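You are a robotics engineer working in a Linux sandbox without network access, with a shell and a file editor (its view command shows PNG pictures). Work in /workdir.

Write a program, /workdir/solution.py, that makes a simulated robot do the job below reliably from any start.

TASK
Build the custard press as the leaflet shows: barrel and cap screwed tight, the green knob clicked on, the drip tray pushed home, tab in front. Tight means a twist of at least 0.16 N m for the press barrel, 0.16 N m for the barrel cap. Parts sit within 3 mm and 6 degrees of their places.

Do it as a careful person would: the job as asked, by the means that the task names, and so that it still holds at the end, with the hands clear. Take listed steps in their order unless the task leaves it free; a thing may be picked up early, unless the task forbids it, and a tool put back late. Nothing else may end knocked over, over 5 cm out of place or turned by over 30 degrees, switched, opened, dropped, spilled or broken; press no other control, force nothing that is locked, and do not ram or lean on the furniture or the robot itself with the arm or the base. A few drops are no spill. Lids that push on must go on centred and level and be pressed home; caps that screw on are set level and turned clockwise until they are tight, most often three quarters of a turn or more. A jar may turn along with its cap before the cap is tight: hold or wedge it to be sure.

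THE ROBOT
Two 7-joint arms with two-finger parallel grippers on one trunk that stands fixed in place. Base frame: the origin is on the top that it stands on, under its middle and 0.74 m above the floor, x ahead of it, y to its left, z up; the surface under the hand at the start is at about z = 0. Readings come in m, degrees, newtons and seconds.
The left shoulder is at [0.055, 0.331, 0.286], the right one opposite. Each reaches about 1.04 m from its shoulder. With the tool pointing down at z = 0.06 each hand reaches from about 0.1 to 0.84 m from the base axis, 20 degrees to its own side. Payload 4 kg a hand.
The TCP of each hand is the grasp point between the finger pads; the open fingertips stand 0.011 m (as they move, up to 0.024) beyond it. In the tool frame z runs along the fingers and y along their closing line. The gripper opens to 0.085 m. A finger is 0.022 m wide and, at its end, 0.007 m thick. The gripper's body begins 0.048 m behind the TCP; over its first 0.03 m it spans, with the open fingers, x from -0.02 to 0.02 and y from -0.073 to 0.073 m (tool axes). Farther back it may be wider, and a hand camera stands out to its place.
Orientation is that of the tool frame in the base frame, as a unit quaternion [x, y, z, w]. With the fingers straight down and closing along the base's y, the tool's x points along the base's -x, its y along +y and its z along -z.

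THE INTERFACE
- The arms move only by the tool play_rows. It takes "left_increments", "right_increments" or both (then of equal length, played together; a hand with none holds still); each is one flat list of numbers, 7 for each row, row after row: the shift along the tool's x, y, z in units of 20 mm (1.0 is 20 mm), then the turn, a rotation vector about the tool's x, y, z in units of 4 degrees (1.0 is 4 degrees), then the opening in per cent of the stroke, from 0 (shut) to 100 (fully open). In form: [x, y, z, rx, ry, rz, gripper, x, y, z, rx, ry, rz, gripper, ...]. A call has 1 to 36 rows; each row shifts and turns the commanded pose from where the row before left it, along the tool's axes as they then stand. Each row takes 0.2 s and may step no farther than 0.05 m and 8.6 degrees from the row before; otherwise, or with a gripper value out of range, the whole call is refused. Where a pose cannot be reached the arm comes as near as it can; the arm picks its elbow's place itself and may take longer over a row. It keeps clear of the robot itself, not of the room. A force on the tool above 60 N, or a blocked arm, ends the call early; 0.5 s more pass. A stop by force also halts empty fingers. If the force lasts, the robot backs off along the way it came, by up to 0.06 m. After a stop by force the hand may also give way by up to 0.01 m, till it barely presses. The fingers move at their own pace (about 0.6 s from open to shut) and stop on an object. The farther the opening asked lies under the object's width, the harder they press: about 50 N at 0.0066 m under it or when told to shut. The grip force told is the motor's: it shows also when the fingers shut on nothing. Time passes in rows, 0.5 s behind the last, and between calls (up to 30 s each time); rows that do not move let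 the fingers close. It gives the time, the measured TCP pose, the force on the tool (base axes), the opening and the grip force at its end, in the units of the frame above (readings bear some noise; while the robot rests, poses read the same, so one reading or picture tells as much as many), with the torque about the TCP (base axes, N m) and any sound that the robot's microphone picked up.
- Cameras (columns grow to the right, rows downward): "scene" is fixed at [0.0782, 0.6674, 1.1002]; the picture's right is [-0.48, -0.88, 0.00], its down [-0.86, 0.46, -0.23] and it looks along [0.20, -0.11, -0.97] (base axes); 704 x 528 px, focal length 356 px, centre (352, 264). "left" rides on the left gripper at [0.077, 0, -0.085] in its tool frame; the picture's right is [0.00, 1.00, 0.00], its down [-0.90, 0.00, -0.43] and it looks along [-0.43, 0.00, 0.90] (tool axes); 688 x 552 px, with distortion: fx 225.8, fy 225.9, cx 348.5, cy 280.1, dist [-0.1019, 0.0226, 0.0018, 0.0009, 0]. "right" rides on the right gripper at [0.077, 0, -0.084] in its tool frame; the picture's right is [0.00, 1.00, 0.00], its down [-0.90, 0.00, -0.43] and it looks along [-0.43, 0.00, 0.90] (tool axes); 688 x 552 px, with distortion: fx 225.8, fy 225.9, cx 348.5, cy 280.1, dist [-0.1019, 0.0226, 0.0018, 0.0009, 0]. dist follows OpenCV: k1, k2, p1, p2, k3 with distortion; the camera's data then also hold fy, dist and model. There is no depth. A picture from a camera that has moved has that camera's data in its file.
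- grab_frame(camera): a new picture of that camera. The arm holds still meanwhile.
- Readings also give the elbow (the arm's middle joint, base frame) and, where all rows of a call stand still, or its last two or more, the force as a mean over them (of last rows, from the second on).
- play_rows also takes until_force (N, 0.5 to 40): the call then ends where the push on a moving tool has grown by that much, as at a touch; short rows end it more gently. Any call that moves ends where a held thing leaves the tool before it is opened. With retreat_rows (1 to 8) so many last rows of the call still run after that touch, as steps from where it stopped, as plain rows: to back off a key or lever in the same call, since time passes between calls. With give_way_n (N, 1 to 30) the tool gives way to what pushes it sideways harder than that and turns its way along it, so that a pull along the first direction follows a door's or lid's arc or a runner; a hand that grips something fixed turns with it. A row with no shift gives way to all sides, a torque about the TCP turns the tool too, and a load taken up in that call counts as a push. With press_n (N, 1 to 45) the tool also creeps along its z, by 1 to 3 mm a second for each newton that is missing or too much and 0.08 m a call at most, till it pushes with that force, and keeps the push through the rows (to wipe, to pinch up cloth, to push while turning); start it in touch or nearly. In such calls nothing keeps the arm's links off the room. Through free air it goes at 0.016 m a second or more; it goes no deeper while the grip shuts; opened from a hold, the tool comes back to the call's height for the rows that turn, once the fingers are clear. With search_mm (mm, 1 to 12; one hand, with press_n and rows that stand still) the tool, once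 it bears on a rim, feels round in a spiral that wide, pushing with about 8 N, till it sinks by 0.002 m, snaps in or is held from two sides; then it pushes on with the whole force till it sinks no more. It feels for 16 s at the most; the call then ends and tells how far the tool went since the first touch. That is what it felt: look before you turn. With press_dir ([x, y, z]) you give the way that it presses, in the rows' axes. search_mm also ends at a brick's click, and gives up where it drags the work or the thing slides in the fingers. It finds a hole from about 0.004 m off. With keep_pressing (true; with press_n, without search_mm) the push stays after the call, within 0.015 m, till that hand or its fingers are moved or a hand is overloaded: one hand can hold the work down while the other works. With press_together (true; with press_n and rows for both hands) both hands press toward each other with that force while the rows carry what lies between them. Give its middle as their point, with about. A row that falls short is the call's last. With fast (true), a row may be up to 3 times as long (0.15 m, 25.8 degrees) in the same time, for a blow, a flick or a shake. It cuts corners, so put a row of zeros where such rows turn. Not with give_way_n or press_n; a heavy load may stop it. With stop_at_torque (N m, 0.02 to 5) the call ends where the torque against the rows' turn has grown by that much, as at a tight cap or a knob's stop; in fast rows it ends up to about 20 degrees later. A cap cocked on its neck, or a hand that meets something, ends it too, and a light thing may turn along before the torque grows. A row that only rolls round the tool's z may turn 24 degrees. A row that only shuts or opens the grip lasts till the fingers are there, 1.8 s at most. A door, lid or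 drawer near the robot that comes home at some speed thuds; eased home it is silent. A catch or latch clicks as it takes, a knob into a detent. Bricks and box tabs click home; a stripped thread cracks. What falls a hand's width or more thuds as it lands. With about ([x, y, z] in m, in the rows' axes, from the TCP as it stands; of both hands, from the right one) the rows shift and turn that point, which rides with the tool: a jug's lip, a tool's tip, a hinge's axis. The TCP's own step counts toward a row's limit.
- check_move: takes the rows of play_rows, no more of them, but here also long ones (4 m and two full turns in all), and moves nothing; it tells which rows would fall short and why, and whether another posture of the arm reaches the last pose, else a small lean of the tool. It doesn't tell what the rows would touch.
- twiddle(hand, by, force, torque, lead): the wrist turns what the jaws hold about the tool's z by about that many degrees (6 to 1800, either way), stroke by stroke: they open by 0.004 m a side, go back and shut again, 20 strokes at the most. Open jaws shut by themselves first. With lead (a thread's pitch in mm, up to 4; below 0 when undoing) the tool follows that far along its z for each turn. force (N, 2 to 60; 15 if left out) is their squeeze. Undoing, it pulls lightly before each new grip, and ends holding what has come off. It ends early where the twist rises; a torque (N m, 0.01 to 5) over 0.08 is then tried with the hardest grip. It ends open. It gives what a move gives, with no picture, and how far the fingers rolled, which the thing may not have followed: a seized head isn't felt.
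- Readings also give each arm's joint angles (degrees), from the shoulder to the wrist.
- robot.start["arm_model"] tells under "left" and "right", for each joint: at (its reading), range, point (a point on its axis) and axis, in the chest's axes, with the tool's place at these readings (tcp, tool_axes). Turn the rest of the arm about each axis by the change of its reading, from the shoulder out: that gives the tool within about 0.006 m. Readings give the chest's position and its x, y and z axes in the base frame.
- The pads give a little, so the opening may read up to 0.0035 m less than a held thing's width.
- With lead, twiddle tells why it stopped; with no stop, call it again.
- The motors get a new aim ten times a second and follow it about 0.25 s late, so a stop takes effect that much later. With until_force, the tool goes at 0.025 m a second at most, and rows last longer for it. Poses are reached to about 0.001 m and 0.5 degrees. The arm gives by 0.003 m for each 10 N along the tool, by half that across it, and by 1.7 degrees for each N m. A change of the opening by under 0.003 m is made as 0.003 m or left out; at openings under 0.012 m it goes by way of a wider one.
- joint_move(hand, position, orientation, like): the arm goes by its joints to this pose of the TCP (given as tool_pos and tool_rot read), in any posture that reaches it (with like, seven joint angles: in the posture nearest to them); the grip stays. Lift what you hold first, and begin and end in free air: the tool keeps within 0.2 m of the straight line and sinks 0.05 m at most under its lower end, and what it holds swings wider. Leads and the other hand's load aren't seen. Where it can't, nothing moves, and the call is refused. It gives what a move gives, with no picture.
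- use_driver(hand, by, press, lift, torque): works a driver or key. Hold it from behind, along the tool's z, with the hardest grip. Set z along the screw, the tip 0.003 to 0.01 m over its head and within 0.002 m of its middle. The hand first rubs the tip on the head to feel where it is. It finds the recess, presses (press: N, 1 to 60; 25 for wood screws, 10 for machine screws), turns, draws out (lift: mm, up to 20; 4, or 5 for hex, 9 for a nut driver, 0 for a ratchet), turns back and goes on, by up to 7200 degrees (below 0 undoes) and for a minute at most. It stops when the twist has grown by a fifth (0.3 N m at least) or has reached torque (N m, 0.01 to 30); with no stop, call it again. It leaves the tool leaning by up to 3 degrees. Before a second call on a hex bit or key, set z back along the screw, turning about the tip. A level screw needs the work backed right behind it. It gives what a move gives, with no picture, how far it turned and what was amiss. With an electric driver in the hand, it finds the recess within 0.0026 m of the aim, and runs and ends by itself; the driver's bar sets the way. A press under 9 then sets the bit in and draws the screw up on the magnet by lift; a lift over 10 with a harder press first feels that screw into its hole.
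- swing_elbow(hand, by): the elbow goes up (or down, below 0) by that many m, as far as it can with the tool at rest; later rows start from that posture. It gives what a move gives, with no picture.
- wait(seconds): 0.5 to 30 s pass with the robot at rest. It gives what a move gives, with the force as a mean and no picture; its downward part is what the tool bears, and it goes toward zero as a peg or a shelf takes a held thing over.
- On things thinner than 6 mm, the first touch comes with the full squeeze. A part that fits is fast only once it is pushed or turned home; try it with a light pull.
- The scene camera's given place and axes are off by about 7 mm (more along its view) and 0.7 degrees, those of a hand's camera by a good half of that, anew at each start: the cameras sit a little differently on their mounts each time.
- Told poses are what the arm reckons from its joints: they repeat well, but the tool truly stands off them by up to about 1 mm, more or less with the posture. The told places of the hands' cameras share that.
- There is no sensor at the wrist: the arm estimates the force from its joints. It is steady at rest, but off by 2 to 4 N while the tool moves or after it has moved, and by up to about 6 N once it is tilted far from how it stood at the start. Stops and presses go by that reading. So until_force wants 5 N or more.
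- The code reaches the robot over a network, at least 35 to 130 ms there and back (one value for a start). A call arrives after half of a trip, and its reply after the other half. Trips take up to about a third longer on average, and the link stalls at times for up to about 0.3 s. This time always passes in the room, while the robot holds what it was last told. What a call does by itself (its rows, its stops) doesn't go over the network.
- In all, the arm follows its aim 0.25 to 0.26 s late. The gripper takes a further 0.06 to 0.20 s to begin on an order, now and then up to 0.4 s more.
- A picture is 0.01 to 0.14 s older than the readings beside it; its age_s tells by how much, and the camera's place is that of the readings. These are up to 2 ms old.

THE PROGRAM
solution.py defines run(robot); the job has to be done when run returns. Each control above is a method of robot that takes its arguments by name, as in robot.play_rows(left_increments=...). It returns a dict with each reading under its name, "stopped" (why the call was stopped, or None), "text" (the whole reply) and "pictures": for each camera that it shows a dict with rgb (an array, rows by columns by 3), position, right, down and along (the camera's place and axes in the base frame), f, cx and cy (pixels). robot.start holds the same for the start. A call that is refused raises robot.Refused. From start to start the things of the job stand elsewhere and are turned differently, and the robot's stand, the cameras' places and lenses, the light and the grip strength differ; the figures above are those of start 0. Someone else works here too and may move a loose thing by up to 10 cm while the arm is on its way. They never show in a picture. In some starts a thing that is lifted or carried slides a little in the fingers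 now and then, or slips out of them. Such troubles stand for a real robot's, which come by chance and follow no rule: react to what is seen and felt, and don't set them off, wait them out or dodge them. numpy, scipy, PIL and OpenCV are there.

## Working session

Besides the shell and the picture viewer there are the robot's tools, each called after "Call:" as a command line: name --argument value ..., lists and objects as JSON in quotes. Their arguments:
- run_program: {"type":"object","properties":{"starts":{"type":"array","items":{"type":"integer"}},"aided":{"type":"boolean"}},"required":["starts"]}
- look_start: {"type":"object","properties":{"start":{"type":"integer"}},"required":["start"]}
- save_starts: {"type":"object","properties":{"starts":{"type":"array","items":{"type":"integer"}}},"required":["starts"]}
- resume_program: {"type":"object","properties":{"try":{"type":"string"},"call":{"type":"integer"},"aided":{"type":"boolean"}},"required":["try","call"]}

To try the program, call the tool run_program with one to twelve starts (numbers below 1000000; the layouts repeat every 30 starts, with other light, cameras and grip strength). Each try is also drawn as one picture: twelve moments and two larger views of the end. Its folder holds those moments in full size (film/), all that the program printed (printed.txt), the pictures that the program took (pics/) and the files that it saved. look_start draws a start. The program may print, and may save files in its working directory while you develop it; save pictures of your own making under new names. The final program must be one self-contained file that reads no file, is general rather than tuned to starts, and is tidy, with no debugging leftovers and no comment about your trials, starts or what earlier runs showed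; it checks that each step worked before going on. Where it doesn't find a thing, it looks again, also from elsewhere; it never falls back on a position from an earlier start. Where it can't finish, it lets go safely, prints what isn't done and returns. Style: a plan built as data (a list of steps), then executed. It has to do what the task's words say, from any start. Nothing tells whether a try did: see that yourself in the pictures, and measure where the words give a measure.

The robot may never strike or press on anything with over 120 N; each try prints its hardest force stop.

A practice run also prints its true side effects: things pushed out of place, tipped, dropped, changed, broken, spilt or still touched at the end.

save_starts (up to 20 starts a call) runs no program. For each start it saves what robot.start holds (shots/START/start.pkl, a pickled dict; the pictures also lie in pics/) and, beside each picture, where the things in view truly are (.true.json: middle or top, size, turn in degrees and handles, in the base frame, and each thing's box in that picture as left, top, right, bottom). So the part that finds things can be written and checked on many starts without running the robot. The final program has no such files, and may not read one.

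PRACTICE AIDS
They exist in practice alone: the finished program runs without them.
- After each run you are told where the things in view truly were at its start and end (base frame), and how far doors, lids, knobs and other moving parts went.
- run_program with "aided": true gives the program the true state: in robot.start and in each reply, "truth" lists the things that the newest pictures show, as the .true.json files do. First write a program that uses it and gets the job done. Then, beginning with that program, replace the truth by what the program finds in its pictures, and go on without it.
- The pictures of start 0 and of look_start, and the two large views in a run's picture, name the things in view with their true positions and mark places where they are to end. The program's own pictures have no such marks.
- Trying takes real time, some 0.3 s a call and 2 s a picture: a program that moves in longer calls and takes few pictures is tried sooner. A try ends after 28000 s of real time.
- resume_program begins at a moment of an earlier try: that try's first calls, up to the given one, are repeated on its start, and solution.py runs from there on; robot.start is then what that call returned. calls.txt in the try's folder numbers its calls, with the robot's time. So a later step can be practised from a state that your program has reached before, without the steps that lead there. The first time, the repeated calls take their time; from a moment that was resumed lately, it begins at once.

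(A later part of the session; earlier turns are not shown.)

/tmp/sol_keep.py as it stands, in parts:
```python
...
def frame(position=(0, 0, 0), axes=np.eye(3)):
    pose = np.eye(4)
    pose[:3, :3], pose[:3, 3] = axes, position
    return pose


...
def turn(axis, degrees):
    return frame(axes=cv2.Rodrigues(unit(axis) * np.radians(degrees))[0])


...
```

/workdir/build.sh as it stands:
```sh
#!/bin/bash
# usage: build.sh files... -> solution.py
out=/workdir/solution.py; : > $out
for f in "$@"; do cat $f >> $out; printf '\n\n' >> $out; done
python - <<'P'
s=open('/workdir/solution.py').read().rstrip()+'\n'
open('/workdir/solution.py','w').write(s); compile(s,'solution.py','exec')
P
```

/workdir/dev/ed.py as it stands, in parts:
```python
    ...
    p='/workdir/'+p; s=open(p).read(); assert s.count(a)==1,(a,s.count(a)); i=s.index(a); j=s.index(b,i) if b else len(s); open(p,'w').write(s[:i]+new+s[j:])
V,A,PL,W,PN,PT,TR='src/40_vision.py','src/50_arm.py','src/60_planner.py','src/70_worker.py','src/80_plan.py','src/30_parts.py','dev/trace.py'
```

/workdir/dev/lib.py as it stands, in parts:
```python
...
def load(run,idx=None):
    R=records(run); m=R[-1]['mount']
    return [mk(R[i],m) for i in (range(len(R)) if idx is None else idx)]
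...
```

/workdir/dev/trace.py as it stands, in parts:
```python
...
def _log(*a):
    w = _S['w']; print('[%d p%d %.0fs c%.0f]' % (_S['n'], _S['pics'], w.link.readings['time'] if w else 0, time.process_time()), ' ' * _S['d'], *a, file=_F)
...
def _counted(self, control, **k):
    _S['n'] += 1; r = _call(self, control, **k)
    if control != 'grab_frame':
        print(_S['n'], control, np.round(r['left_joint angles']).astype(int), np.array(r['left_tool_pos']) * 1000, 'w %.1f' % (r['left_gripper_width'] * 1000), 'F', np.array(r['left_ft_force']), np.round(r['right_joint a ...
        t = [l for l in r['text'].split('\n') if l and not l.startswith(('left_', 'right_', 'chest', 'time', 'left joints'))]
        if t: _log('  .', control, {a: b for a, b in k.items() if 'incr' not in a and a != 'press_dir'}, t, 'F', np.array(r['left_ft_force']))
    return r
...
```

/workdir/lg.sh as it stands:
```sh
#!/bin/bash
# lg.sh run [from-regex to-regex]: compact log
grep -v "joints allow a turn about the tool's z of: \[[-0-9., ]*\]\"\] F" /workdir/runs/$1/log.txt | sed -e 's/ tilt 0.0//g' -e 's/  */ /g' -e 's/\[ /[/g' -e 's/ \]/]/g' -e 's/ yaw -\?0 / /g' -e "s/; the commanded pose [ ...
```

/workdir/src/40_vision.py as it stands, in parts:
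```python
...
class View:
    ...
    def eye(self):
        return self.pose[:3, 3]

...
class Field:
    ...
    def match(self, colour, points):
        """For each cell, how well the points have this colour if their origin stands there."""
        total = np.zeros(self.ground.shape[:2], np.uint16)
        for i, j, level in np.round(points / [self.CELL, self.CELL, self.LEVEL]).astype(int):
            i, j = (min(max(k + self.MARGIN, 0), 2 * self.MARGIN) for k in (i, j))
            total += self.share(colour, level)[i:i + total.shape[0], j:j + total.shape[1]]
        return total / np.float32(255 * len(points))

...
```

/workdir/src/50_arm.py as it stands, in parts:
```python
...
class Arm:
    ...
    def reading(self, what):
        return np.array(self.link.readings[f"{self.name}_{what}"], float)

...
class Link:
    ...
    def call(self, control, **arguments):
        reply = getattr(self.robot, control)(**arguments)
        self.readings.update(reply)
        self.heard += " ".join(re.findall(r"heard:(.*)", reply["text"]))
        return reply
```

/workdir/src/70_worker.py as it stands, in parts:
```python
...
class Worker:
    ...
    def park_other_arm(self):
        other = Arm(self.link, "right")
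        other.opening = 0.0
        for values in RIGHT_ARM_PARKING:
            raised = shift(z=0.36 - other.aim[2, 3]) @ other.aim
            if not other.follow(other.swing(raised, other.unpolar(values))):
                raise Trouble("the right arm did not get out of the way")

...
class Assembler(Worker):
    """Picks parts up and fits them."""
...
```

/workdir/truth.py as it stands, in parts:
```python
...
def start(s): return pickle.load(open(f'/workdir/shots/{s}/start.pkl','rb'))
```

```bash
cd /workdir && ./lg.sh 032_start83 "assemble piston" "xxxx" | sed -n 5,42p | cut -c1-250; echo; ./lg.sh 032_start85 "assemble barrel$" "check barrel " | cut -c1-260
```

```text
[237 p74 523s] pick piston
[247 p77 536s] grasp piston -> cost 1.7 lean 15/15 w 9.9 held [28.5 -0.2 117.2]
[249 p78 538s] inspect -> q 0.89 took [-0. -0. 0.] p0.0 at [156.5 -231.4 30.] tilt 0.2 ERR [0.3 0. -0.1] tilt 0
[249 p78 538s] insert piston
[250 p78 540s] . play_rows {} ['heard: thud', 'stopped in row 6: the held thing left the tool'] F [-0.2 0.3 -0.3]
[250 p78 540s] !! insert stopped in row 6: the held thing left the tool
[250 p78 540s] !! assemble stopped in row 6: the held thing left the tool
[250 p78 540s] recover 
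[255 p78 554s] assemble piston
[255 p78 554s] find piston
[259 p80 559s] sightings piston -> 0.21 [453.6 -18.8 22.2] tilt 98.0 yaw -54 | 0.20 [366.6 168. 13.]
[259 p80 559s] locate piston -> False 
[259 p80 559s] refresh 
[259 p80 559s] survey 
[279 p90 595s] sightings piston -> 0.49 [204.6 168.3 22.2] tilt 98.0 yaw 81 | 0.17 [199.7 151.4 22.2] tilt 98.0 yaw -98
[283 p92 609s] sightings piston -> 0.35 [200.6 167.5 22.2] tilt 98.0 yaw 83 | 0.14 [199.5 151.4 22.2] tilt 98.0 yaw -96
[283 p92 609s] locate piston -> True [200.6 167.5 22.2] tilt 98.0 yaw 83
[283 p92 609s] pick piston
[285 p93 619s] confirm piston -> True q 0.34 moved [0.5 -0.6]
[288 p94 623s] confirm piston -> True q 0.37 moved [0.2 0.]
[293 p95 627s] grasp piston -> cost 8.6 lean 13/85 w 9.9 held [-55. -0.2 21.3]
[295 p96 629s] inspect -> q 0.67 0.68 took [-0. -0.1 -0.] p-0.0 at [197.6 -192.7 51.7] tilt 97.8 ERR [2.5 0. -0.9] tilt 98
[295 p96 629s] set_down 
[296 p96 637s] . play_rows {} ['left hand out of reach, approached as far as the arm can: row 26 (row 26: joint 4 at its end (1 is at the shoulder); short by 0.032 m and 0.0 degrees)'] F [-1. 0.2 1.]
[296 p96 637s] !! set_down the arm fell short
[296 p96 637s] !! assemble the arm fell short
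[296 p96 637s] recover 
[296 p96 637s] set_down 
[298 p96 646s] . swing_elbow {'hand': 'left', 'by': 0.4} ['left hand out of reach, approached as far as the arm can: row 1'] F [0.6 0.6 -1.5]
[300 p97 646s] inspect -> q 0.78 took [-0. -0. 0.] p-0.0 at [198. -192.7 85.9] tilt 97.9 ERR [1.8 -0.6 -0.8] tilt 98
[303 p97 654s] . play_rows {'until_force': 6} ["stopped in row 8: FORCE's line, as far along as the tool got"] F [-1.3 0. 0.8]
[305 p97 657s] assemble piston
[305 p97 657s] find piston
[310 p99 671s] sightings piston -> 0.59 [204.3 168.1 22.2] tilt 98.0 yaw 82 | 0.15 [203.2 153.2 22.2] tilt 98.0 yaw -89
[310 p99 671s] locate piston -> True [204.3 168.1 22.2] tilt 98.0 yaw 82
[310 p99 671s] pick piston
[312 p100 681s] confirm piston -> True q 0.63 moved [0.1 -1.6]
[315 p101 686s] confirm piston -> True q 0.55 moved [-0.2 -0.9]

[181 p55 322s] assemble barrel
[181 p55 322s] find barrel
[185 p57 327s] sightings barrel -> 0.48 [354. 327.5 32.2] tilt 95.0 yaw -20 | 0.09 [329.3 335.9 0.]
[185 p57 327s] locate barrel -> True [354. 327.5 32.2] tilt 95.0 yaw -20
[185 p57 327s] pick barrel
[195 p60 351s] grasp barrel -> cost 8.5 lean 22/85 w 47.3 held [-71.4 0.2 16.]
[197 p61 353s] inspect -> q 0.81 took [0. -0. -0.] p-0.0 at [-189.1 66.9 61.3] tilt 95.0 ERR [-0.7 0.3 -0.2] tilt 95
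[197 p61 353s] set_down 
[199 p61 371s] . play_rows {} ['left hand out of reach, approached as far as the arm can: row 11 (row 11: joint 4 at its end (1 is at the shoulder); short by 0.012 m and 0.0 degrees)'] F [-1.2 -0.1 -0.4]
[199 p61 371s] !! set_down the arm fell short
[199 p61 371s] !! assemble the arm fell short
[199 p61 371s] recover 
[199 p61 371s] set_down 
[202 p61 383s] . swing_elbow {'hand': 'left', 'by': 0.4} ['left hand out of reach, approached as far as the arm can: row 1'] F [-0.8 -2. -0.3]
[204 p62 384s] inspect -> q 0.76 took [-0. 0. 0.] p0.0 at [-189.8 66.7 96.8] tilt 94.9 ERR [-0.9 0.2 0.4] tilt 95
[207 p62 392s] . play_rows {'until_force': 6} ["stopped in row 7: FORCE's line, as far along as the tool got"] F [-1.7 0.9 1.9]
[209 p62 394s] . play_rows {} ['left hand out of reach, approached as far as the arm can: row 6 (row 6: joint 1 at its end (1 is at the shoulder); short by 0.009 m and 0.0 degrees)'] F [1. -0.7 -0.3]
[210 p62 396s] assemble barrel
[210 p62 396s] find barrel
[212 p62 401s] . swing_elbow {'hand': 'left', 'by': 0.4} ['left hand out of reach, approached as far as the arm can: row 1'] F [-1.3 0.2 0.6]
[218 p63 420s] . swing_elbow {'hand': 'left', 'by': 0.4} ['left hand out of reach, approached as far as the arm can: row 1'] F [0.3 -3.3 1.8]
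[220 p64 421s] sightings barrel -> 0.55 [352.9 327.2 32.2] tilt 95.0 yaw -21 | 0.05 [450.2 430.4 95.] tilt 180.0 yaw 180
[220 p64 421s] locate barrel -> True [352.9 327.2 32.2] tilt 95.0 yaw -21
[220 p64 421s] pick barrel
[226 p66 443s] confirm barrel -> True q 0.54 moved [0.5 0.8]
[231 p67 447s] grasp barrel -> cost 8.3 lean 22/85 w 47.3 held [-71.7 0.9 15.8]
[233 p68 449s] inspect -> q 0.81 took [0. -0. 0.] p0.0 at [-189.1 68.1 61.6] tilt 94.9 ERR [-0.5 0.7 -0.7] tilt 95
[233 p68 449s] set_down 
[235 p68 465s] . play_rows {} ['the left upper arm leant on something, up to 32 N', 'hardest press of base, trunk or arm so far: 31 N', 'stops so far: 1', 'stopped in row 10: the arm was blocked (upper arm on something o
[235 p68 465s] !! set_down stopped in row 10: the arm was blocked (upper arm on something outside)
[235 p68 465s] !! assemble stopped in row 10: the arm was blocked (upper arm on something outside)
[235 p68 465s] recover 
[235 p68 465s] set_down 
[236 p68 473s] . play_rows {} ['the left upper arm leant on something, up to 6 N', 'hardest press of base, trunk or arm so far: 31 N', 'stops so far: 1'] F [0.4 0.2 0.]
[237 p68 477s] . play_rows {} ['hardest press of base, trunk or arm so far: 31 N', 'stops so far: 1'] F [-0.8 -1.4 -0.7]
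[238 p68 479s] . swing_elbow {'hand': 'left', 'by': 0.4} ['left hand out of reach, approached as far as the arm can: row 1', 'hardest press of base, trunk or arm so far: 31 N', 'stops so far: 1'] F [-0.1 -0.4 -1.]
[239 p68 480s] . play_rows {} ['hardest press of base, trunk or arm so far: 31 N', 'stops so far: 1'] F [-0.2 0.2 0.3]
[240 p69 480s] inspect -> q 0.74 took [-0. -0. 0.] p-0.0 at [-189.7 67.2 95.4] tilt 95.1 ERR [-0.6 0.3 -0.2] tilt 95
[241 p69 481s] . play_rows {} ['hardest press of base, trunk or arm so far: 31 N', 'stops so far: 1'] F [-1. 1. -1.4]
[242 p69 486s] . play_rows {'until_force': 6} ['hardest press of base, trunk or arm so far: 31 N', 'stops so far: 1'] F [-1.3 -0.7 0.8]
[243 p69 488s] . play_rows {'until_force': 6} ['hardest press of base, trunk or arm so far: 31 N', 'stops so far: 1', "stopped in row 7: FORCE's line, as far along as the tool got"] F [-0.6 -0.7 1.5]
[244 p69 489s] . play_rows {} ['hardest press of base, trunk or arm so far: 31 N', 'stops so far: 1'] F [-2. 0.2 1.]
[245 p69 492s] . play_rows {} ['hardest press of base, trunk or arm so far: 31 N', 'stops so far: 1'] F [-0.4 -1.1 0.1]
[245 p69 492s] assemble barrel
[245 p69 492s] find barrel
[246 p69 495s] . play_rows {} ['hardest press of base, trunk or arm so far: 31 N', 'stops so far: 1'] F [-0.3 0.1 0.1]
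[248 p70 503s] . play_rows {} ['hardest press of base, trunk or arm so far: 31 N', 'stops so far: 1'] F [-0.6 -1.5 2.5]
[249 p70 504s] . play_rows {} ['hardest press of base, trunk or arm so far: 31 N', 'stops so far: 1'] F [0.8 -2.9 2.5]
[250 p71 504s] sightings barrel -> 0.54 [353.5 328.1 32.2] tilt 95.0 yaw -21 | 0.05 [332. 338.4 0.]
[250 p71 504s] locate barrel -> True [353.5 328.1 32.2] tilt 95.0 yaw -21
[250 p71 504s] pick barrel
[251 p71 519s] . play_rows {} ['hardest press of base, trunk or arm so far: 31 N', 'stops so far: 1'] F [-0.7 -2.2 0.7]
[252 p71 522s] . play_rows {} ['hardest press of base, trunk or arm so far: 31 N', 'stops so far: 1'] F [-1.6 -0.7 0.8]
[254 p72 523s] . play_rows {} ['hardest press of base, trunk or arm so far: 31 N', 'stops so far: 1'] F [-1.5 -0.7 0.7]
[255 p72 526s] . play_rows {'until_force': 9} ['hardest press of base, trunk or arm so far: 31 N', 'stops so far: 1'] F [-0.5 -0.6 -0.1]
[257 p73 527s] . play_rows {} ['hardest press of base, trunk or arm so far: 31 N', 'stops so far: 1'] F [-1.1 -1.2 0.5]
[258 p73 528s] . play_rows {} ['hardest press of base, trunk or arm so far: 31 N', 'stops so far: 1'] F [-1.8 0.1 1.4]
[259 p73 528s] . play_rows {} ['hardest press of base, trunk or arm so far: 31 N', 'stops so far: 1'] F [-1.4 -1.4 0.9]
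[260 p73 530s] . play_rows {} ['hardest press of base, trunk or arm so far: 31 N', 'stops so far: 1'] F [-1.4 -1.4 0.9]
[261 p74 530s] grasp barrel -> cost 8.2 lean 22/85 w 47.6 held [-71.9 0.8 15.1]
[262 p74 532s] . play_rows {} ['hardest press of base, trunk or arm so far: 31 N', 'stops so far: 1'] F [-0.5 1. -0.2]
[263 p75 532s] inspect -> q 0.76 took [0. -0. -0.] p0.0 at [-188.4 66.8 61.2] tilt 95.0 ERR [-0.8 0.6 -0.2] tilt 95
[263 p75 532s] set_down 
[264 p75 542s] . play_rows {} ['hardest press of base, trunk or arm so far: 31 N', 'stops so far: 1'] F [-0.5 -1.1 0.5]
[265 p75 552s] . play_rows {} ['hardest press of base, trunk or arm so far: 31 N', 'stops so far: 1'] F [-2.2 1.1 -0.4]
[266 p75 556s] . swing_elbow {'hand': 'left', 'by': 0.4} ['left hand out of reach, approached as far as the arm can: row 1', 'hardest press of base, trunk or arm so far: 31 N', 'stops so far: 1'] F [-0.1 1.1 0.1]
[267 p75 557s] . play_rows {} ['hardest press of base, trunk or arm so far: 31 N', 'stops so far: 1'] F [0.1 1.3 -1.3]
[268 p76 557s] inspect -> q 0.62 0.62 took [0. -0.1 0.] p0.0 at [-358.5 3.7 64.3] tilt 0.1 ERR [-2.2 -0.3 -0.5] tilt 0
[269 p76 559s] . play_rows {} ['hardest press of base, trunk or arm so far: 31 N', 'stops so far: 1'] F [-1.1 1.5 -2.3]
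[270 p76 564s] . play_rows {'until_force': 6} ['hardest press of base, trunk or arm so far: 31 N', 'stops so far: 1'] F [-1.2 1.5 -0.3]
[271 p76 566s] . play_rows {'until_force': 6} ['hardest press of base, trunk or arm so far: 31 N', 'stops so far: 1', "stopped in row 7: FORCE's line, as far along as the tool got"] F [-0.6 0.9 1.2]
[272 p76 567s] . play_rows {} ['hardest press of base, trunk or arm so far: 31 N', 'stops so far: 1'] F [-0.7 0.8 0.9]
[273 p76 570s] . play_rows {} ['hardest press of base, trunk or arm so far: 31 N', 'stops so far: 1'] F [-0.6 0. -0.7]
[273 p76 570s] find barrel
[274 p76 578s] . play_rows {} ['hardest press of base, trunk or arm so far: 31 N', 'stops so far: 1'] F [0. -1.2 0.8]
[275 p76 580s] . swing_elbow {'hand': 'left', 'by': 0.4} ['left hand out of reach, approached as far as the arm can: row 1', 'hardest press of base, trunk or arm so far: 31 N', 'stops so far: 1'] F [-0.1 -1.4 0.5]
[276 p76 581s] . play_rows {} ['hardest press of base, trunk or arm so far: 31 N', 'stops so far: 1'] F [-0.1 -1.4 0.5]
[277 p76 590s] . joint_move {'hand': 'left', 'position': [0.35102378305268683, 0.22093221110474673, 0.16480794010330702], 'orientation': [-0.6428387273690906, 0.766001227607566, 3.053736864682763e-17, -0.0006999272745807
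[279 p77 593s] . play_rows {} ['hardest press of base, trunk or arm so far: 31 N', 'stops so far: 1'] F [-0.1 -1.8 0.9]
[280 p78 593s] sightings barrel -> 0.52 [422.5 160.8 0.] | 0.15 [423.7 155.2 95.] tilt 180.0 yaw 180
[280 p78 593s] locate barrel -> True [423.1 160.9 -1.5] yaw -60
[280 p78 593s] pick barrel
[281 p78 600s] . play_rows {} ['hardest press of base, trunk or arm so far: 31 N', 'stops so far: 1'] F [-1.3 -2.4 1.6]
[282 p79 600s] confirm barrel -> True q 0.46 moved [-0.2 -0.4]
[283 p79 601s] . play_rows {} ['hardest press of base, trunk or arm so far: 31 N', 'stops so far: 1'] F [-1.3 -2.3 1.1]
[284 p79 604s] . play_rows {'until_force': 9} ['hardest press of base, trunk or arm so far: 31 N', 'stops so far: 1'] F [0.7 -1.8 1.]
[285 p80 604s] confirm barrel -> True q 0.47 moved [-0.6 1.2]
[286 p80 606s] . play_rows {} ['hardest press of base, trunk or arm so far: 31 N', 'stops so far: 1'] F [-0.3 -1. 0.7]
[287 p80 606s] . play_rows {} ['hardest press of base, trunk or arm so far: 31 N', 'stops so far: 1'] F [0.9 -0.2 1.1]
[288 p80 607s] . play_rows {} ['hardest press of base, trunk or arm so far: 31 N', 'stops so far: 1'] F [1.2 -1. 0.7]
[289 p80 609s] . play_rows {} ['hardest press of base, trunk or arm so far: 31 N', 'stops so far: 1'] F [-0.5 -0.2 1.]
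[290 p81 609s] grasp barrel -> cost 0.0 lean 0/0 w 47.9 held [-0.1 -0.7 81.4]
[291 p81 611s] . play_rows {} ['hardest press of base, trunk or arm so far: 31 N', 'stops so far: 1'] F [0.5 -1.8 1.6]
[292 p82 611s] inspect -> q 0.84 took [-0. 0. -0.] p-0.0 at [-357.5 3.3 28.3] ERR [-1. 0.1 1.2] tilt 0
[292 p82 611s] insert barrel
[293 p82 617s] . play_rows {} ['hardest press of base, trunk or arm so far: 31 N', 'stops so far: 1'] F [0.4 -2.5 0.2]
[294 p83 617s] inspect -> q 0.70 0.70 took [0. 0. 0.] p0.0 at [-0.1 1.7 117.7] tilt 0.4 ERR [-1.1 -0.2 1.8] tilt 0
[295 p83 620s] . play_rows {} ['hardest press of base, trunk or arm so far: 31 N', 'stops so far: 1'] F [1.1 -2. -0.4]
[296 p84 620s] inspect -> q 0.69 0.70 took [0. -0. -0.] p0.0 at [0.1 0.4 93.] ERR [-0.6 -0.6 1.5] tilt 0
[297 p84 622s] . play_rows {} ['hardest press of base, trunk or arm so far: 31 N', 'stops so far: 1'] F [-0.3 -2.6 0.7]
[298 p84 622s] . play_rows {} ['hardest press of base, trunk or arm so far: 31 N', 'stops so far: 1'] F [-0.3 -2.6 0.7]
[299 p84 623s] . play_rows {} ['hardest press of base, trunk or arm so far: 31 N', 'stops so far: 1'] F [-0.5 -1.2 2.2]
[300 p84 624s] . play_rows {} ['hardest press of base, trunk or arm so far: 31 N', 'stops so far: 1'] F [0.5 -1.9 0.9]
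[301 p84 627s] . play_rows {'until_force': 6} ['hardest press of base, trunk or arm so far: 31 N', 'stops so far: 1'] F [0.4 -2.5 3.6]
[301 p84 627s] insert barrel -> [-1.5 -0.1 70.9] tilt 0.1
[302 p84 696s] . twiddle  ['hardest press of base, trunk or arm so far: 31 N', 'stops so far: 1', 'fingers rolled: 1000.0', 'strokes: 6'] F [0.2 -0.8 2.2]
[303 p84 720s] . twiddle  ['hardest press of base, trunk or arm so far: 31 N', 'stops so far: 1', 'fingers rolled: 71.0', 'strokes: 3', 'stopped: the twist at the wrist rose to the torque asked for'] F [-0.6 -1.7 0.1]
[304 p84 733s] . twiddle  ['hardest press of base, trunk or arm so far: 31 N', 'stops so far: 1', 'fingers rolled: 1.0', 'strokes: 2', 'stopped: the twist at the wrist rose to the torque asked for'] F [0.5 -2.3 0.3]
[305 p84 735s] . play_rows {} ['hardest press of base, trunk or arm so far: 31 N', 'stops so far: 1'] F [0.7 -2.6 0.5]
[306 p84 736s] . play_rows {} ['hardest press of base, trunk or arm so far: 31 N', 'stops so far: 1'] F [-0.4 -0.1 0.6]
[308 p85 740s] . play_rows {} ['hardest press of base, trunk or arm so far: 31 N', 'stops so far: 1'] F [0.1 -0.1 1.3]
[309 p86 740s] check barrel q 0.58 [0. 0.4 65.9] q 0.59 [0.3 0.4 65.6] tilt 0.4 MB 217
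```

```bash
cd /workdir && python - <<'P'
s=open('dev/trace.py').read()
s=s.replace("""not l.startswith(('left_', 'right_', 'chest', 'time', 'left joints'))""","""not l.startswith(('left_', 'right_', 'chest', 'time', 'left joints', 'hardest press', 'stops so far'))""")
open('dev/trace.py','w').write(s)
P
f(){ awk -v a=$2 -v b=$3 '$1>=a && $1<=b' runs/$1/joints.txt | sed -e 's/  */ /g' -e 's/ F .*//'; }; f 032_start85 195 202; echo; f 032_start85 229 239; echo; f 032_start85 262 278; echo; f 032_start83 293 299; echo; grep -n "arm would meet" runs/032_start79/log.txt | cut -c1-40; grep -h "upper arm" runs/032_start85/log.txt | cut -c1-400; python - <<'P'
import pickle
s=pickle.load(open('/workdir/shots/25/start.pkl','rb'))
m=s['arm_model']['left']
for k,v in m.items(): print(k,v)
print(s['chest position'])
P
```

```text
196 play_rows [-22 28 16 142 -52 35 -75] [286.5 355.6 64.2] w 47.3
198 play_rows [ 64 -22 74 132 24 -5 7] [537. 420.1 365.1] w 47.3
199 play_rows [-74 74 -80 145 53 -16 33] [418.6 170.2 287.5] w 47.3
200 play_rows [-148 0 -107 103 -5 104 -97] [205. 401.6 359.4] w 47.3
201 play_rows [-175 -48 -109 132 -52 81 -55] [287.2 356.8 98.6] w 47.3
202 swing_elbow [-175 -48 -109 132 -52 81 -55] [287.3 356.6 99.1] w 47.3

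229 play_rows [ -7 39 38 143 -68 45 -53] [285.7 356.7 34.7] w 63.9
230 play_rows [ -6 38 38 143 -69 45 -52] [285.7 355.9 34.6] w 47.3
232 play_rows [ -3 32 42 142 -59 46 -62] [285.2 356.2 64.2] w 47.3
234 play_rows [ 74 -37 71 132 106 18 -71] [537.3 421.1 363.3] w 47.3
235 play_rows [ 138 -113 18 144 92 80 -28] [420.6 173.9 351.6] w 47.3
236 play_rows [ 38 -9 69 104 -10 102 -119] [239.1 378.4 377.8] w 47.3
237 play_rows [ 1 38 57 135 -51 69 -63] [286.2 355. 98. ] w 47.3
238 swing_elbow [-30 28 12 134 -38 49 -85] [286.4 355. 97.9] w 47.3
239 play_rows [-30 28 12 134 -38 49 -85] [286.7 357.1 97.1] w 47.3

262 play_rows [-29 28 7 141 -47 32 -80] [286.4 356.7 63.5] w 47.6
264 play_rows [ 65 -23 75 132 15 -4 16] [538.9 421.7 364.2] w 47.6
265 play_rows [-75 102 -61 140 49 -11 70] [419.3 170.7 136.8] w 47.6
266 swing_elbow [-33 70 -6 142 85 -81 32] [419.4 170.8 136.9] w 47.6
267 play_rows [-33 70 -6 142 85 -80 32] [417.9 168.8 137.2] w 47.6
269 play_rows [-33 70 -6 141 85 -80 32] [418.7 168.2 136.3] w 47.6
270 play_rows [-33 80 -5 135 86 -81 36] [418.3 169.3 76.5] w 47.6
271 play_rows [-32 81 -5 135 86 -81 37] [418.1 169.1 71.3] w 47.6
272 play_rows [-32 81 -5 135 86 -81 37] [418. 169. 71.3] w 60.5
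273 play_rows [-40 80 2 135 97 -81 35] [388.6 220.9 76.1] w 60.5
274 play_rows [-108 -29 -104 121 146 -56 -58] [351.4 221. 164.6] w 85.3
275 swing_elbow [-128 -16 -137 122 165 -47 -79] [351.2 221. 164.9] w 85.3
276 play_rows [-128 -16 -137 122 165 -47 -79] [351.2 220.9 164.8] w 85.3
277 joint_move [ 16 12 -5 123 2 45 78] [351.2 221.1 164.6] w 85.3

294 play_rows [ 39 35 -37 129 40 42 -10] [194. 109.4 60.4] w 9.9
296 play_rows [-44 25 -48 145 -84 67 160] [273.3 43.5 361.3] w 9.9
297 play_rows [ -68 -42 -109 127 -38 52 82] [193.2 108.4 94.4] w 9.9
298 swing_elbow [-105 -24 -163 128 2 39 36] [193.2 108.1 94.9] w 9.9
299 play_rows [-103 -24 -162 128 1 39 38] [193.6 109.1 94.5] w 9.9

57:[103 p35 216s c59]      . play_rows {
[235 p68 465s c89]      . play_rows {} ['the left upper arm leant on something, up to 32 N', 'hardest press of base, trunk or arm so far: 31 N', 'stops so far: 1', 'stopped in row 10 (left hand): the arm was blocked (upper arm on something outside); the commanded pose is now the measured one'] F [0.2 1.7 0.7]
[235 p68 465s c89]    !! set_down stopped in row 10 (left hand): the arm was blocked (upper arm on something outside); the commanded pose is now the measured one
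[235 p68 465s c89]   !! assemble stopped in row 10 (left hand): the arm was blocked (upper arm on something outside); the commanded pose is now the measured one
[236 p68 473s c89]      . play_rows {} ['the left upper arm leant on something, up to 6 N', 'hardest press of base, trunk or arm so far: 31 N', 'stops so far: 1'] F [0.4 0.2 0. ]
at [-48.74, 4.71, 25.86, 91.5, -2.04, 84.2, -105.19]
range [[-175.0, 175.0], [-126.0, 126.0], [-175.0, 175.0], [2.0, 145.0], [-175.0, 175.0], [-117.0, 117.0], [-175.0, 175.0]]
point [[0.06, 0.33, -0.1283], [0.056, 0.3335, 0.0], [0.0626, 0.3507, 0.2097], [0.0801, 0.362, 0.4191], [0.1409, 0.5604, 0.3981], [0.1688, 0.662, 0.3875], [0.169, 0.6621, 0.22]]
axis [[0.0, 0.0, -1.0], [-0.7517, 0.6595, 0.0], [0.0542, 0.0617, 0.9966], [-0.9631, 0.2667, 0.0358], [0.2621, 0.9598, -0.1], [-0.9647, 0.2635, 0.0004], [-0.0001, 0.001, -1.0]]
slides [False, False, False, False, False, False, False]
tcp [0.1689, 0.6623, 0.078]
tool_axes [[-1.0, 0.0015, 0.0001], [0.0015, 1.0, 0.001], [-0.0001, 0.001, -1.0]]
[0.0, -0.0, 0.2859]
```

```bash
cd /workdir && python - <<'P'
import glob,re,numpy as np
for f in sorted(glob.glob('runs/032*/joints.txt')+glob.glob('runs/028*/joints.txt')):
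    rows=[]
    for l in open(f):
        m=re.match(r'(\d+) (\w+) \[([^\]]*)\] \[([^\]]*)\]',l); rows.append((int(m[1]),m[2],np.array(m[3].split(),float)))
    J=np.array([r[2] for r in rows])
    bad=[r[0] for r in rows if abs(r[2][2])>60]
    print(f.split('/')[1],'max',np.abs(J).max(0).astype(int),'minJ6',J[:,5].min(),'J3>60:',len(bad),bad[:12],'swing',sum(r[1]=='swing_elbow' for r in rows),'jm',sum(r[1]=='joint_move' for r in rows))
P
for s in 62 72 73 64 84 88 89; do echo == $s; ./lg.sh 032_start$s | grep -E "!! assemble|grasp .* cost .* lean [0-9]*/[3-9][0-9]|out of reach.*short|False" | cut -c1-170; done
```

```text
028_start1 max [ 99  48  90 143  40  93 156] minJ6 19.0 J3>60: 9 [171, 173, 175, 176, 177, 178, 179, 180, 200] swing 1 jm 2
028_start10 max [ 79  56  95 141  61  94 175] minJ6 16.0 J3>60: 4 [21, 251, 289, 317] swing 3 jm 3
028_start11 max [129  43  63 140  47  88 152] minJ6 -8.0 J3>60: 1 [179] swing 3 jm 0
028_start15 max [ 82  49  88 141  52  92 176] minJ6 17.0 J3>60: 2 [219, 284] swing 2 jm 0
028_start17 max [ 76  53  96 143  56  92 175] minJ6 23.0 J3>60: 2 [237, 302] swing 1 jm 1
028_start20 max [102  56  87 139  66  92 175] minJ6 26.0 J3>60: 2 [232, 235] swing 2 jm 2
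028_start22 max [ 78  66 122 138  60  90 176] minJ6 23.0 J3>60: 12 [206, 207, 208, 209, 210, 211, 212, 274, 275, 276, 277, 278] swing 1 jm 2
028_start6 max [ 98  51  64 142  75 112 149] minJ6 20.0 J3>60: 2 [203, 266] swing 4 jm 1
028_start7 max [ 74  57  97 140  58  92 175] minJ6 17.0 J3>60: 3 [253, 256, 257] swing 3 jm 2
028_start8 max [153  57  62 142  52  92 161] minJ6 25.0 J3>60: 1 [211] swing 1 jm 2
032_start62 max [ 80  67  98 142  58  91 176] minJ6 14.0 J3>60: 20 [221, 224, 225, 346, 347, 348, 349, 401, 403, 405, 406, 407] swing 2 jm 4
032_start64 max [108  59  89 142  56  91 176] minJ6 25.0 J3>60: 6 [27, 222, 223, 224, 225, 226] swing 0 jm 3
032_start66 max [ 57  54  49 142  41  91 157] minJ6 13.0 J3>60: 0 [] swing 2 jm 0
032_start71 max [ 60  57  96 139  78  91 176] minJ6 -13.0 J3>60: 6 [240, 305, 306, 307, 308, 309] swing 0 jm 1
032_start72 max [113  62 102 143  88  96 175] minJ6 -4.0 J3>60: 10 [23, 38, 39, 264, 276, 331, 332, 333, 334, 338] swing 5 jm 2
032_start73 max [ 80  61  86 139  51  92 176] minJ6 17.0 J3>60: 3 [226, 291, 315] swing 2 jm 1
032_start79 max [114  57  86 142  57 102 175] minJ6 16.0 J3>60: 4 [1, 2, 264, 326] swing 5 jm 0
032_start83 max [174  75 169 145  84  96 176] minJ6 -2.0 J3>60: 34 [226, 297, 298, 299, 301, 302, 303, 304, 305, 306, 323, 324] swing 6 jm 3
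032_start84 max [ 76  57  99 139  57  91 176] minJ6 17.0 J3>60: 6 [21, 223, 289, 291, 292, 293] swing 0 jm 3
032_start85 max [176 113 137 145 165 109 176] minJ6 -81.0 J3>60: 26 [198, 199, 200, 201, 202, 203, 205, 206, 207, 208, 209, 210] swing 7 jm 2
032_start88 max [124  65 104 142  86  90 175] minJ6 22.0 J3>60: 5 [219, 220, 221, 222, 223] swing 2 jm 1
032_start89 max [ 92  59  89 144  49  94 155] minJ6 18.0 J3>60: 2 [189, 190] swing 4 jm 0
== 62
[278 p84 576s] !! assemble stopped in row 12: the held thing left the tool
[284 p86 583s] locate barrel cap -> False 
== 72
[53 p19 145s] !! assemble stopped in row 7: the held thing left the tool
[62 p22 161s] confirm barrel -> False q 0.33 moved [0. 0.]
[114 p36 249s] !! assemble stopped in row 6: the held thing left the tool
[135 p42 284s] grasp steel nozzle -> cost 8.4 lean 27/65 w 46.7 held [27.7 -4.3 32.]
== 73
[198 p61 340s] !! assemble stopped in row 5: the held thing left the tool
[347 p107 789s] !! assemble stopped in row 11: the held thing left the tool
[353 p109 797s] locate knob -> False 
== 64
[44 p18 117s] !! assemble the fingers did not close on the drip tray
[60 p23 139s] grasp drip tray -> cost 7.9 lean 45/45 w 3.8 held [21.5 -42.7 36.]
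== 84
== 88
[86 p30 199s] grasp steel nozzle -> cost 6.2 lean 9/55 w 46.8 held [25.6 0.2 33.5]
== 89
```

```bash
cd /workdir && cat > dev/x4.py <<'E'
def run(robot):
    import time
    w = Assembler(robot); _S['w'] = w; w.park_other_arm(); arm = w.arm
    m = robot.start['arm_model']['left']; P = np.array(m['point']) + robot.start['chest position']
    T0 = frame(np.array(m['tcp']) + robot.start['chest position'], np.array(m['tool_axes']).T)
    def fk(q):
        T = np.eye(4)
        for p, a, d in zip(P, m['axis'], np.array(q) - m['at']): T = T @ frame(p) @ turn(a, d) @ frame(-p)
        return T @ T0
    _log('EXP fk0', (fk(arm.reading('joint angles')) - arm.pose) * 1000)
    for q in ([-60, 10, 0, 100, 0, 70, 0], [-55, 10, 0, 100, 0, 70, 0], [-35, 10, 0, 100, 0, 70, 0], [5, 10, 0, 100, 0, 70, 0], [-75, 10, 0, 100, 0, 70, 0], [-75, 10, 0, 100, 0, 70, 140], [-75, 10, 0, 100, 0, 70, -140],
              [-45, 30, 0, 70, 0, 80, -100], [-45, -10, 0, 130, 0, 60, -100], [-45, 20, 0, 120, 85, 90, 0], [-45, 20, 0, 120, -85, 90, 0], [-45, 20, 0, 110, 0, -40, 0], [-45, 10, 0, 110, 0, 60, 0], [15, 10, 60, 110, 0, 60, 0], [-45, 10, 0, 110, 0, 60, 0]):
        T = fk(q); t = w.link.readings['time']; q0 = arm.reading('joint angles'); r0 = time.time()
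        try:
            r = w.link.call('joint_move', hand='left', position=T[:3, 3].tolist(), orientation=Rotation.from_matrix(T[:3, :3]).as_quat().tolist(), like=[float(x) for x in q])
            _log('EXP', q, 'most %.0f' % abs(q - q0).max(), 'took %.1f real %.1f' % (r['time'] - t, time.time() - r0), 'dq', arm.reading('joint angles') - q, 'err', (arm.pose - T)[:3, 3] * 1000, 'z %.0f' % (T[2, 3] * 1000), r['stopped'])
        except robot.Refused as e: _log('EXP refused', q, e)
    print(r['text'])
E
./build.sh src/[1-8]0*.py dev/trace.py dev/x4.py
```

```text
(no output)
```

Call:
run_program --starts '[25]' --aided true

```text
start 25: the program ran to its end; ended at 86 s after 17 calls; force stops 0; side effects: none; picture: runs/033_start25/film.png
truly, at the start (base frame, m): press stand middle [0.44, 0.547, 0.037], turned 92.0 degrees; steel nozzle middle [0.307, 0.679, 0.018], turned 169.0 degrees; blue nozzle middle [0.314, 0.602, 0.018], turned 61.0 degrees; seal ring middle [0.16, 0.76, 0.046], turned 77.0 degrees; press piston middle [0.182, 0.343, 0.062], turned -165.0 degrees; portion collar middle [0.322, 0.533, 0.01], turned 135.0 degrees; drip tray middle [0.226, 0.481, 0.018], turned 78.0 degrees; press barrel middle [0.309, 0.344, 0.028], turned 161.0 degrees; barrel cap middle [0.375, 0.769, 0.009], turned 70.0 degrees; palm knob middle [0.371, 0.89, 0.016], turned 56.0 degrees; brown egg middle [0.314, -0.016, 0.036], turned 90.0 degrees; brown egg middle [0.314, -0.084, 0.036], turned 90.0 degrees; lifting knob middle [0.32, 0.08, 0.018], turned 90.0 degrees; brown egg middle [0.246, -0.016, 0.036], turned 90.0 degrees; long sleeve middle [0.255, 0.06, 0.03], turned 90.0 degrees; egg holder middle [0.28, -0.05, 0.011], turned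 -90.0 degrees
truly, at the end (base frame, m): press stand middle [0.44, 0.547, 0.037], turned 92.0 degrees; steel nozzle middle [0.307, 0.679, 0.018], turned 169.0 degrees; blue nozzle middle [0.314, 0.602, 0.018], turned 61.0 degrees; seal ring middle [0.16, 0.76, 0.046], turned 77.0 degrees; press piston middle [0.182, 0.343, 0.062], turned -165.0 degrees; portion collar middle [0.322, 0.533, 0.01], turned 135.0 degrees; drip tray middle [0.226, 0.481, 0.018], turned 78.0 degrees; press barrel middle [0.309, 0.344, 0.028], turned 161.0 degrees; barrel cap middle [0.375, 0.769, 0.009], turned 70.0 degrees; palm knob middle [0.371, 0.89, 0.016], turned 56.0 degrees; nozzle holder middle [0.16, 0.76, 0.023], turned -103.0 degrees; custard press leaflet middle [0.633, 0.6, 0.133], turned -90.0 degrees
time: 85.6
left_tool_pos: [0.3047, 0.5735, 0.2337]
left_tool_rot: [0.924, 0.383, 0.0, -0.002]
left_ft_force: [1.6, -0.2, 1.3]
left_moment: [-0.01, 0.35, 0.02]
left_gripper_width: 0.0852
left_grasp_force: 0.0
left_joint angles: [-42.6, 9.8, 2.6, 110.2, -0.3, 59.8, 0.4]
left_elbow: [0.1091, 0.383, 0.6996]
right_tool_pos: [-0.1044, -0.2359, 0.3598]
right_tool_rot: [-0.5, 0.866, 0.0, 0.0]
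right_ft_force: [-0.3, -1.4, -0.4]
right_moment: [0.25, -0.06, 0.09]
right_gripper_width: 0.0
right_grasp_force: 32.8
right_joint angles: [85.8, -24.5, -35.4, 109.7, -13.9, 90.7, 121.1]
right_elbow: [0.0541, -0.508, 0.667]
chest position: [0.0, -0.0, 0.2859]
chest axes: [[1.0, 0.0, 0.0], [0.0, 1.0, 0.0], [0.0, 0.0, 1.0]]
```

```bash
cd /workdir && cat runs/033*/log.txt | sed -e 's/  */ /g' | cut -c1-250; ls runs/033*/ runs/033*/film
```

```text
[1 p0 3s c1] . play_rows {} ["right joints allow a turn about the tool's z of: [320.0, -170.0]"] F [ 0.3 0. -0.2]
[2 p0 7s c1] . play_rows {} ["right joints allow a turn about the tool's z of: [350.0, -70.0]"] F [ 0.3 -0.1 -0.1]
[2 p0 7s c1] EXP fk0 [[-0. -0.6 -0.7 -0.3]
 [-0.6 0. -0.6 0.1]
 [ 0.7 -0.6 -0. 0.3]
 [ 0. 0. 0. 0. ]]
[3 p0 13s c1] EXP [-60, 10, 0, 100, 0, 70, 0] most 105 took 6.0 real 6.0 dq [ 3.2 0. 3.5 0. -0.4 0.2 0.5] err [ 0.3 -0.4 0.4] z 283 None
[4 p0 14s c1] EXP [-55, 10, 0, 100, 0, 70, 0] most 4 took 0.9 real 1.2 dq [ 1.5 0. 1.4 -0.1 0. 0.1 -0.4] err [ 0.8 -0.6 -0.1] z 283 None
[5 p0 16s c1] EXP [-35, 10, 0, 100, 0, 70, 0] most 18 took 1.7 real 1.7 dq [ 0. 0. -0.1 -0.1 0. 0.1 -0.1] err [ 0.3 -0.3 0. ] z 283 None
[6 p0 18s c1] EXP [5, 10, 0, 100, 0, 70, 0] most 40 took 2.5 real 2.3 dq [-1.2 0. -1.4 -0.1 0.1 0. -0.2] err [0. 0.1 0.2] z 283 None
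[7 p0 22s c1] EXP [-75, 10, 0, 100, 0, 70, 0] most 79 took 4.2 real 4.6 dq [ 4.6 -0.2 5.6 0.3 -1.2 -0.1 1.3] err [-0.6 -0.3 -0.4] z 283 None
[8 p0 30s c1] EXP [-75, 10, 0, 100, 0, 70, 140] most 139 took 7.8 real 7.0 dq [-0.2 0. -0.4 0. 0.1 0. -0.4] err [ 0.3 -0.1 0.1] z 283 None
[9 p0 45s c1] EXP [-75, 10, 0, 100, 0, 70, -140] most 280 took 14.7 real 14.8 dq [ 2.4 -0.2 2.9 0.2 -0.6 -0.2 0.9] err [-0.2 0.2 0.1] z 283 None
[10 p0 48s c1] EXP [-45, 30, 0, 70, 0, 80, -100] most 39 took 2.7 real 3.2 dq [-0.9 0. -1.9 0.1 1.2 -0.2 -1. ] err [ 0.4 -0.2 -0.5] z 286 None
[11 p0 51s c1] EXP [-45, -10, 0, 130, 0, 60, -100] most 60 took 3.4 real 3.5 dq [-1.2 0.1 -0.7 0. -0.3 0. 0.6] err [-0.3 0.1 -0.3] z 234 None
[12 p0 57s c1] EXP [-45, 20, 0, 120, 85, 90, 0] most 99 took 5.8 real 6.2 dq [ 3. 0. 3.8 0. -0.5 -1.3 0.3] err [ 0.1 -0.2 -0.3] z 423 None
[13 p0 66s c1] EXP [-45, 20, 0, 120, -85, 90, 0] most 170 took 9.3 real 9.7 dq [ 0.5 -0.1 0.6 0. 0. 0.1 -0.1] err [-0.3 -0.3 -0.4] z 423 None
[14 p0 73s c1] EXP [-45, 20, 0, 110, 0, -40, 0] most 130 took 7.2 real 7.3 dq [ 0.8 -0.1 1. 0. 0.3 0.1 -0.8] err [ 0.2 -0.4 -0.3] z 479 None
[15 p0 79s c1] EXP [-45, 10, 0, 110, 0, 60, 0] most 100 took 5.8 real 5.9 dq [ 1.5 0. 1.7 -0.1 -0.3 0.2 0.5] err [-0.1 0.4 0.3] z 234 None
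[16 p0 82s c1] EXP [15, 10, 60, 110, 0, 60, 0] most 58 took 3.3 real 3.8 dq [-2.2 -0.4 -2.9 -0.2 0.8 0.2 -1. ] err [ 0. -0.2 -0.3] z 262 None
[17 p0 86s c1] EXP [-45, 10, 0, 110, 0, 60, 0] most 58 took 3.3 real 3.4 dq [ 2.4 -0.2 2.6 0.2 -0.3 -0.2 0.4] err [-0.6 0.4 0.1] z 234 None
runs/033_start25/:
calls.txt
film
film.png
joints.txt
log.txt
pics
printed.txt
solution.py
views.pkl

runs/033_start25/film:
00_0s.png
01_7s.png
02_13s.png
03_18s.png
04_30s.png
05_45s.png
06_57s.png
07_66s.png
08_73s.png
09_79s.png
10_86s.png
11_86s.png
```

```bash
cd /workdir && ./lg.sh 032_start66 "assemble knob" xxx | sed -n 8,40p | cut -c1-200; for s in 66 83 85 72 64; do head -3 runs/032_start$s/joints.txt | sed -e 's/.*F \[[^]]*\]//' | tr '\n' ' '; echo; done; python - <<'P'
import pickle,numpy as np
for s in range(30):
    d=pickle.load(open(f'/workdir/shots/{s}/start.pkl','rb'))
    print(s,np.abs(np.array(d['chest axes'])-np.eye(3)).max(),d['chest position'],np.round(d['right_joint angles']).astype(int),np.round(d['right_tool_pos'],2),np.round(d['left_joint angles']).astype(int),np.round(d['left_tool_pos'],2))
P
```

```text
[338 p105 778s] insert knob
[339 p105 780s] . play_rows {} ['heard: thud', 'stopped in row 7: the held thing left the tool'] F [-1.3 0.5 -0.9]
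[339 p105 780s] !! insert stopped in row 7: the held thing left the tool
[339 p105 780s] !! assemble stopped in row 7: the held thing left the tool
[339 p105 780s] recover 
[341 p105 784s] assemble knob
[341 p105 784s] find knob
[345 p107 789s] sightings knob -> 0.72 [561.7 147.1 32.] tilt 180.0 yaw 180 | 0.24 [560.5 148.4 0.]
[345 p107 789s] locate knob -> True [561.7 147.1 32.] tilt 180.0 yaw 180
[345 p107 789s] !! assemble there is no way to take the knob
[345 p107 789s] recover 
[347 p107 822s] assemble knob
[347 p107 822s] find knob
[351 p109 828s] sightings knob -> 0.65 [561.5 146.7 32.] tilt 180.0 yaw -180 | 0.23 [549.5 139.6 10.8] tilt 64.0 yaw 36
[351 p109 828s] locate knob -> True [561.5 146.7 32.] tilt 180.0 yaw -180
[351 p109 828s] !! assemble there is no way to take the knob
[351 p109 828s] recover 
[353 p109 861s] assemble knob
[353 p109 861s] find knob
[357 p111 867s] sightings knob -> 0.68 [561.4 146.5 32.] tilt 180.0 yaw -180 | 0.23 [566.1 146.6 0.]
[357 p111 867s] locate knob -> True [561.4 146.5 32.] tilt 180.0 yaw -180
[357 p111 867s] !! assemble there is no way to take the knob
[357 p111 867s] recover 
[359 p111 900s] assemble knob
[359 p111 900s] find knob
[363 p113 906s] sightings knob -> 0.69 [562. 147. 32.] tilt 180.0 yaw -180 | 0.21 [567. 165.7 10.8] tilt 64.0 yaw -96
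[363 p113 906s] locate knob -> True [562. 147. 32.] tilt 180.0 yaw -180
[363 p113 906s] !! assemble there is no way to take the knob
[363 p113 906s] recover 
[365 p113 939s] assemble knob
[365 p113 939s] find knob
[369 p115 945s] sightings knob -> 0.69 [561.4 146.9 32.] tilt 180.0 yaw -180 | 0.22 [567.8 146.7 0.]
[369 p115 945s] locate knob -> True [561.4 146.9 32.] tilt 180.0 yaw -180
 [ 52 -17   2 111   0  86  90]  [ 90 -24 -34 110 -13  90 119]  [ 90 -24 -34 110 -13  90 119] 
 [ 47 -17  -2 111   0  86  91]  [ 87 -24 -35 110 -13  90 120]  [ 87 -24 -35 110 -13  90 120] 
 [ 52 -17   2 110   1  87  89]  [ 90 -23 -34 110 -13  90 118]  [ 90 -23 -34 110 -13  90 118] 
 [ 51 -17   1 111   0  86  90]  [ 89 -24 -34 110 -13  90 119]  [ 89 -24 -34 110 -13  90 119] 
 [ 50 -17   0 111   0  86  90]  [ 88 -24 -35 110 -13  90 119]  [ 88 -24 -35 110 -13  90 119] 
0 0.0 [-0.0001, -0.0001, 0.2858] [ 56  27   7  65  -3  88 130] [0.37 0.07 0.34] [-82   5   9  96  -1  79 -89] [0.06 0.68 0.33]
1 0.0004 [-0.0001, -0.0003, 0.2858] [ 47  38   0  55   0  87 133] [0.45 0.09 0.29] [-83   6   7  99  -1  76 -89] [0.06 0.68 0.32]
2 0.0 [-0.0001, -0.0, 0.2858] [ 49  25   0  80   0  75 131] [0.37 0.03 0.27] [   1   20   37   83  -12   81 -144] [0.46 0.51 0.32]
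3 0.0 [0.0001, 0.0002, 0.2859] [ 53  25   5  70  -2  85 132] [0.37 0.05 0.33] [-56  25  24  83 -10  74 -99] [0.21 0.78 0.27]
4 0.0004 [0.0001, -0.0001, 0.2858] [ 52  30   0  80   0  70 128] [0.37 0.07 0.24] [ -11   16   30   87   -8   79 -139] [0.41 0.56 0.32]
5 0.0002 [-0.0001, -0.0002, 0.2857] [ 50  22   3  68  -1  90 133] [0.38 0.02 0.37] [ -36   26    5   80   -2   74 -139] [0.44 0.64 0.27]
6 0.0002 [-0.0001, -0.0001, 0.2858] [ 50  23   2  69  -1  88 132] [0.38 0.03 0.35] [   8   18   37   93  -11   73 -149] [0.45 0.47 0.28]
7 0.0004 [-0.0, 0.0001, 0.2856] [ 48  37   4  56  -2  86 135] [0.45 0.08 0.29] [ -22   25   21   82   -9   75 -137] [0.45 0.6  0.27]
8 0.0 [-0.0001, -0.0001, 0.2859] [ 54  27   4  76  -2  78 131] [0.37 0.06 0.28] [-54  26  28  84 -12  73 -97] [0.21 0.78 0.26]
9 0.0002 [-0.0001, -0.0001, 0.2858] [ 51  27   0  77   0  76 129] [0.37 0.06 0.28] [ -14    7   25   93   -3   80 -140] [0.36 0.54 0.34]
10 0.0002 [0.0001, -0.0, 0.2858] [ 52  26   1  68   0  85 129] [0.37 0.06 0.33] [  -1   17   35   96  -10   70 -141] [0.42 0.52 0.27]
11 0.0004 [0.0, -0.0001, 0.2856] [ 50  26   0  80   0  74 130] [0.37 0.04 0.26] [   1    9   28   98   -4   74 -152] [0.4  0.47 0.31]
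12 0.0 [0.0001, -0.0001, 0.2857] [ 45  37  -2  54   1  89 133] [0.45 0.08 0.31] [-86   5   4  98   0  77 -90] [0.06 0.68 0.32]
13 0.0002 [0.0003, 0.0001, 0.2856] [ 46  23  -1  87   1  70 133] [0.38 0.   0.26] [  -2   22   37   88  -14   74 -139] [0.46 0.53 0.27]
14 0.0004 [-0.0, -0.0001, 0.2858] [ 52  27   1  74  -1  79 129] [0.37 0.06 0.29] [ -60   25   18   83   -8   74 -101] [0.21 0.78 0.27]
15 0.0002 [0.0001, -0.0001, 0.286] [ 51  26   1  79   0  75 130] [0.37 0.04 0.27] [ -15   16   26   89   -7   76 -138] [0.41 0.57 0.3 ]
16 0.0002 [0.0, 0.0001, 0.2856] [ 54  26   5  72  -2  82 131] [0.37 0.06 0.31] [  14   10   50   99   -8   74 -143] [0.39 0.49 0.3 ]
17 0.0002 [0.0001, 0.0, 0.2858] [ 47  20   1  75   0  85 134] [0.38 0.   0.34] [ -22   23   26   80  -10   80 -132] [0.43 0.62 0.31]
18 0.0002 [0.0, -0.0002, 0.2858] [ 53  27   2  71  -1  81 129] [0.37 0.07 0.3 ] [   1   28   39   83  -18   75 -140] [0.5  0.52 0.26]
19 0.0 [-0.0, -0.0001, 0.2858] [ 44  18  -1  75   0  87 135] [ 0.38 -0.01  0.36] [   1   13   22   85   -5   83 -159] [0.45 0.44 0.35]
20 0.0 [-0.0001, 0.0001, 0.2858] [ 54  25   6  68  -3  86 132] [0.37 0.05 0.34] [   2   13   32   91   -7   78 -148] [0.42 0.49 0.32]
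21 0.0004 [0.0001, 0.0, 0.2857] [ 50  26   0  79   0  75 130] [0.37 0.05 0.27] [   7   10   40   98   -6   75 -146] [0.39 0.49 0.31]
22 0.0002 [-0.0, -0.0001, 0.2859] [ 48  20   2  73  -1  86 134] [0.38 0.01 0.35] [ -16   22   29   80  -11   81 -135] [0.44 0.6  0.31]
23 0.0002 [-0.0001, 0.0002, 0.2858] [ 46  20   1  80   0  80 135] [ 0.38 -0.    0.32] [  25   17   59   97  -15   75 -143] [0.42 0.46 0.29]
24 0.0002 [-0.0001, -0.0, 0.2859] [ 47  22   0  82   0  76 133] [0.38 0.01 0.29] [   0   20   25   87   -9   75 -154] [0.48 0.46 0.29]
25 0.0004 [0.0, -0.0, 0.2859] [ 46  22   0  84   0  73 133] [0.38 0.01 0.27] [ -49    5   26   92   -2   84 -105] [0.17 0.66 0.36]
26 0.0 [-0.0001, 0.0001, 0.2857] [ 46  22   0  86   0  72 133] [0.38 0.   0.27] [   2   10   37   95   -6   77 -144] [0.39 0.51 0.32]
27 0.0002 [0.0, -0.0, 0.2858] [ 47  38   1  61  -1  81 134] [0.45 0.08 0.26] [  32   13   66  100  -12   74 -144] [0.4  0.46 0.3 ]
28 0.0004 [0.0, -0.0001, 0.2859] [ 47  24   0  85   0  71 132] [0.38 0.02 0.26] [-86   5   5  97   0  77 -90] [0.06 0.68 0.33]
29 0.0002 [0.0002, 0.0, 0.2856] [ 46  21   0  81   0  78 134] [0.38 0.   0.3 ] [  19   13   53   97  -11   75 -144] [0.41 0.48 0.3 ]
```

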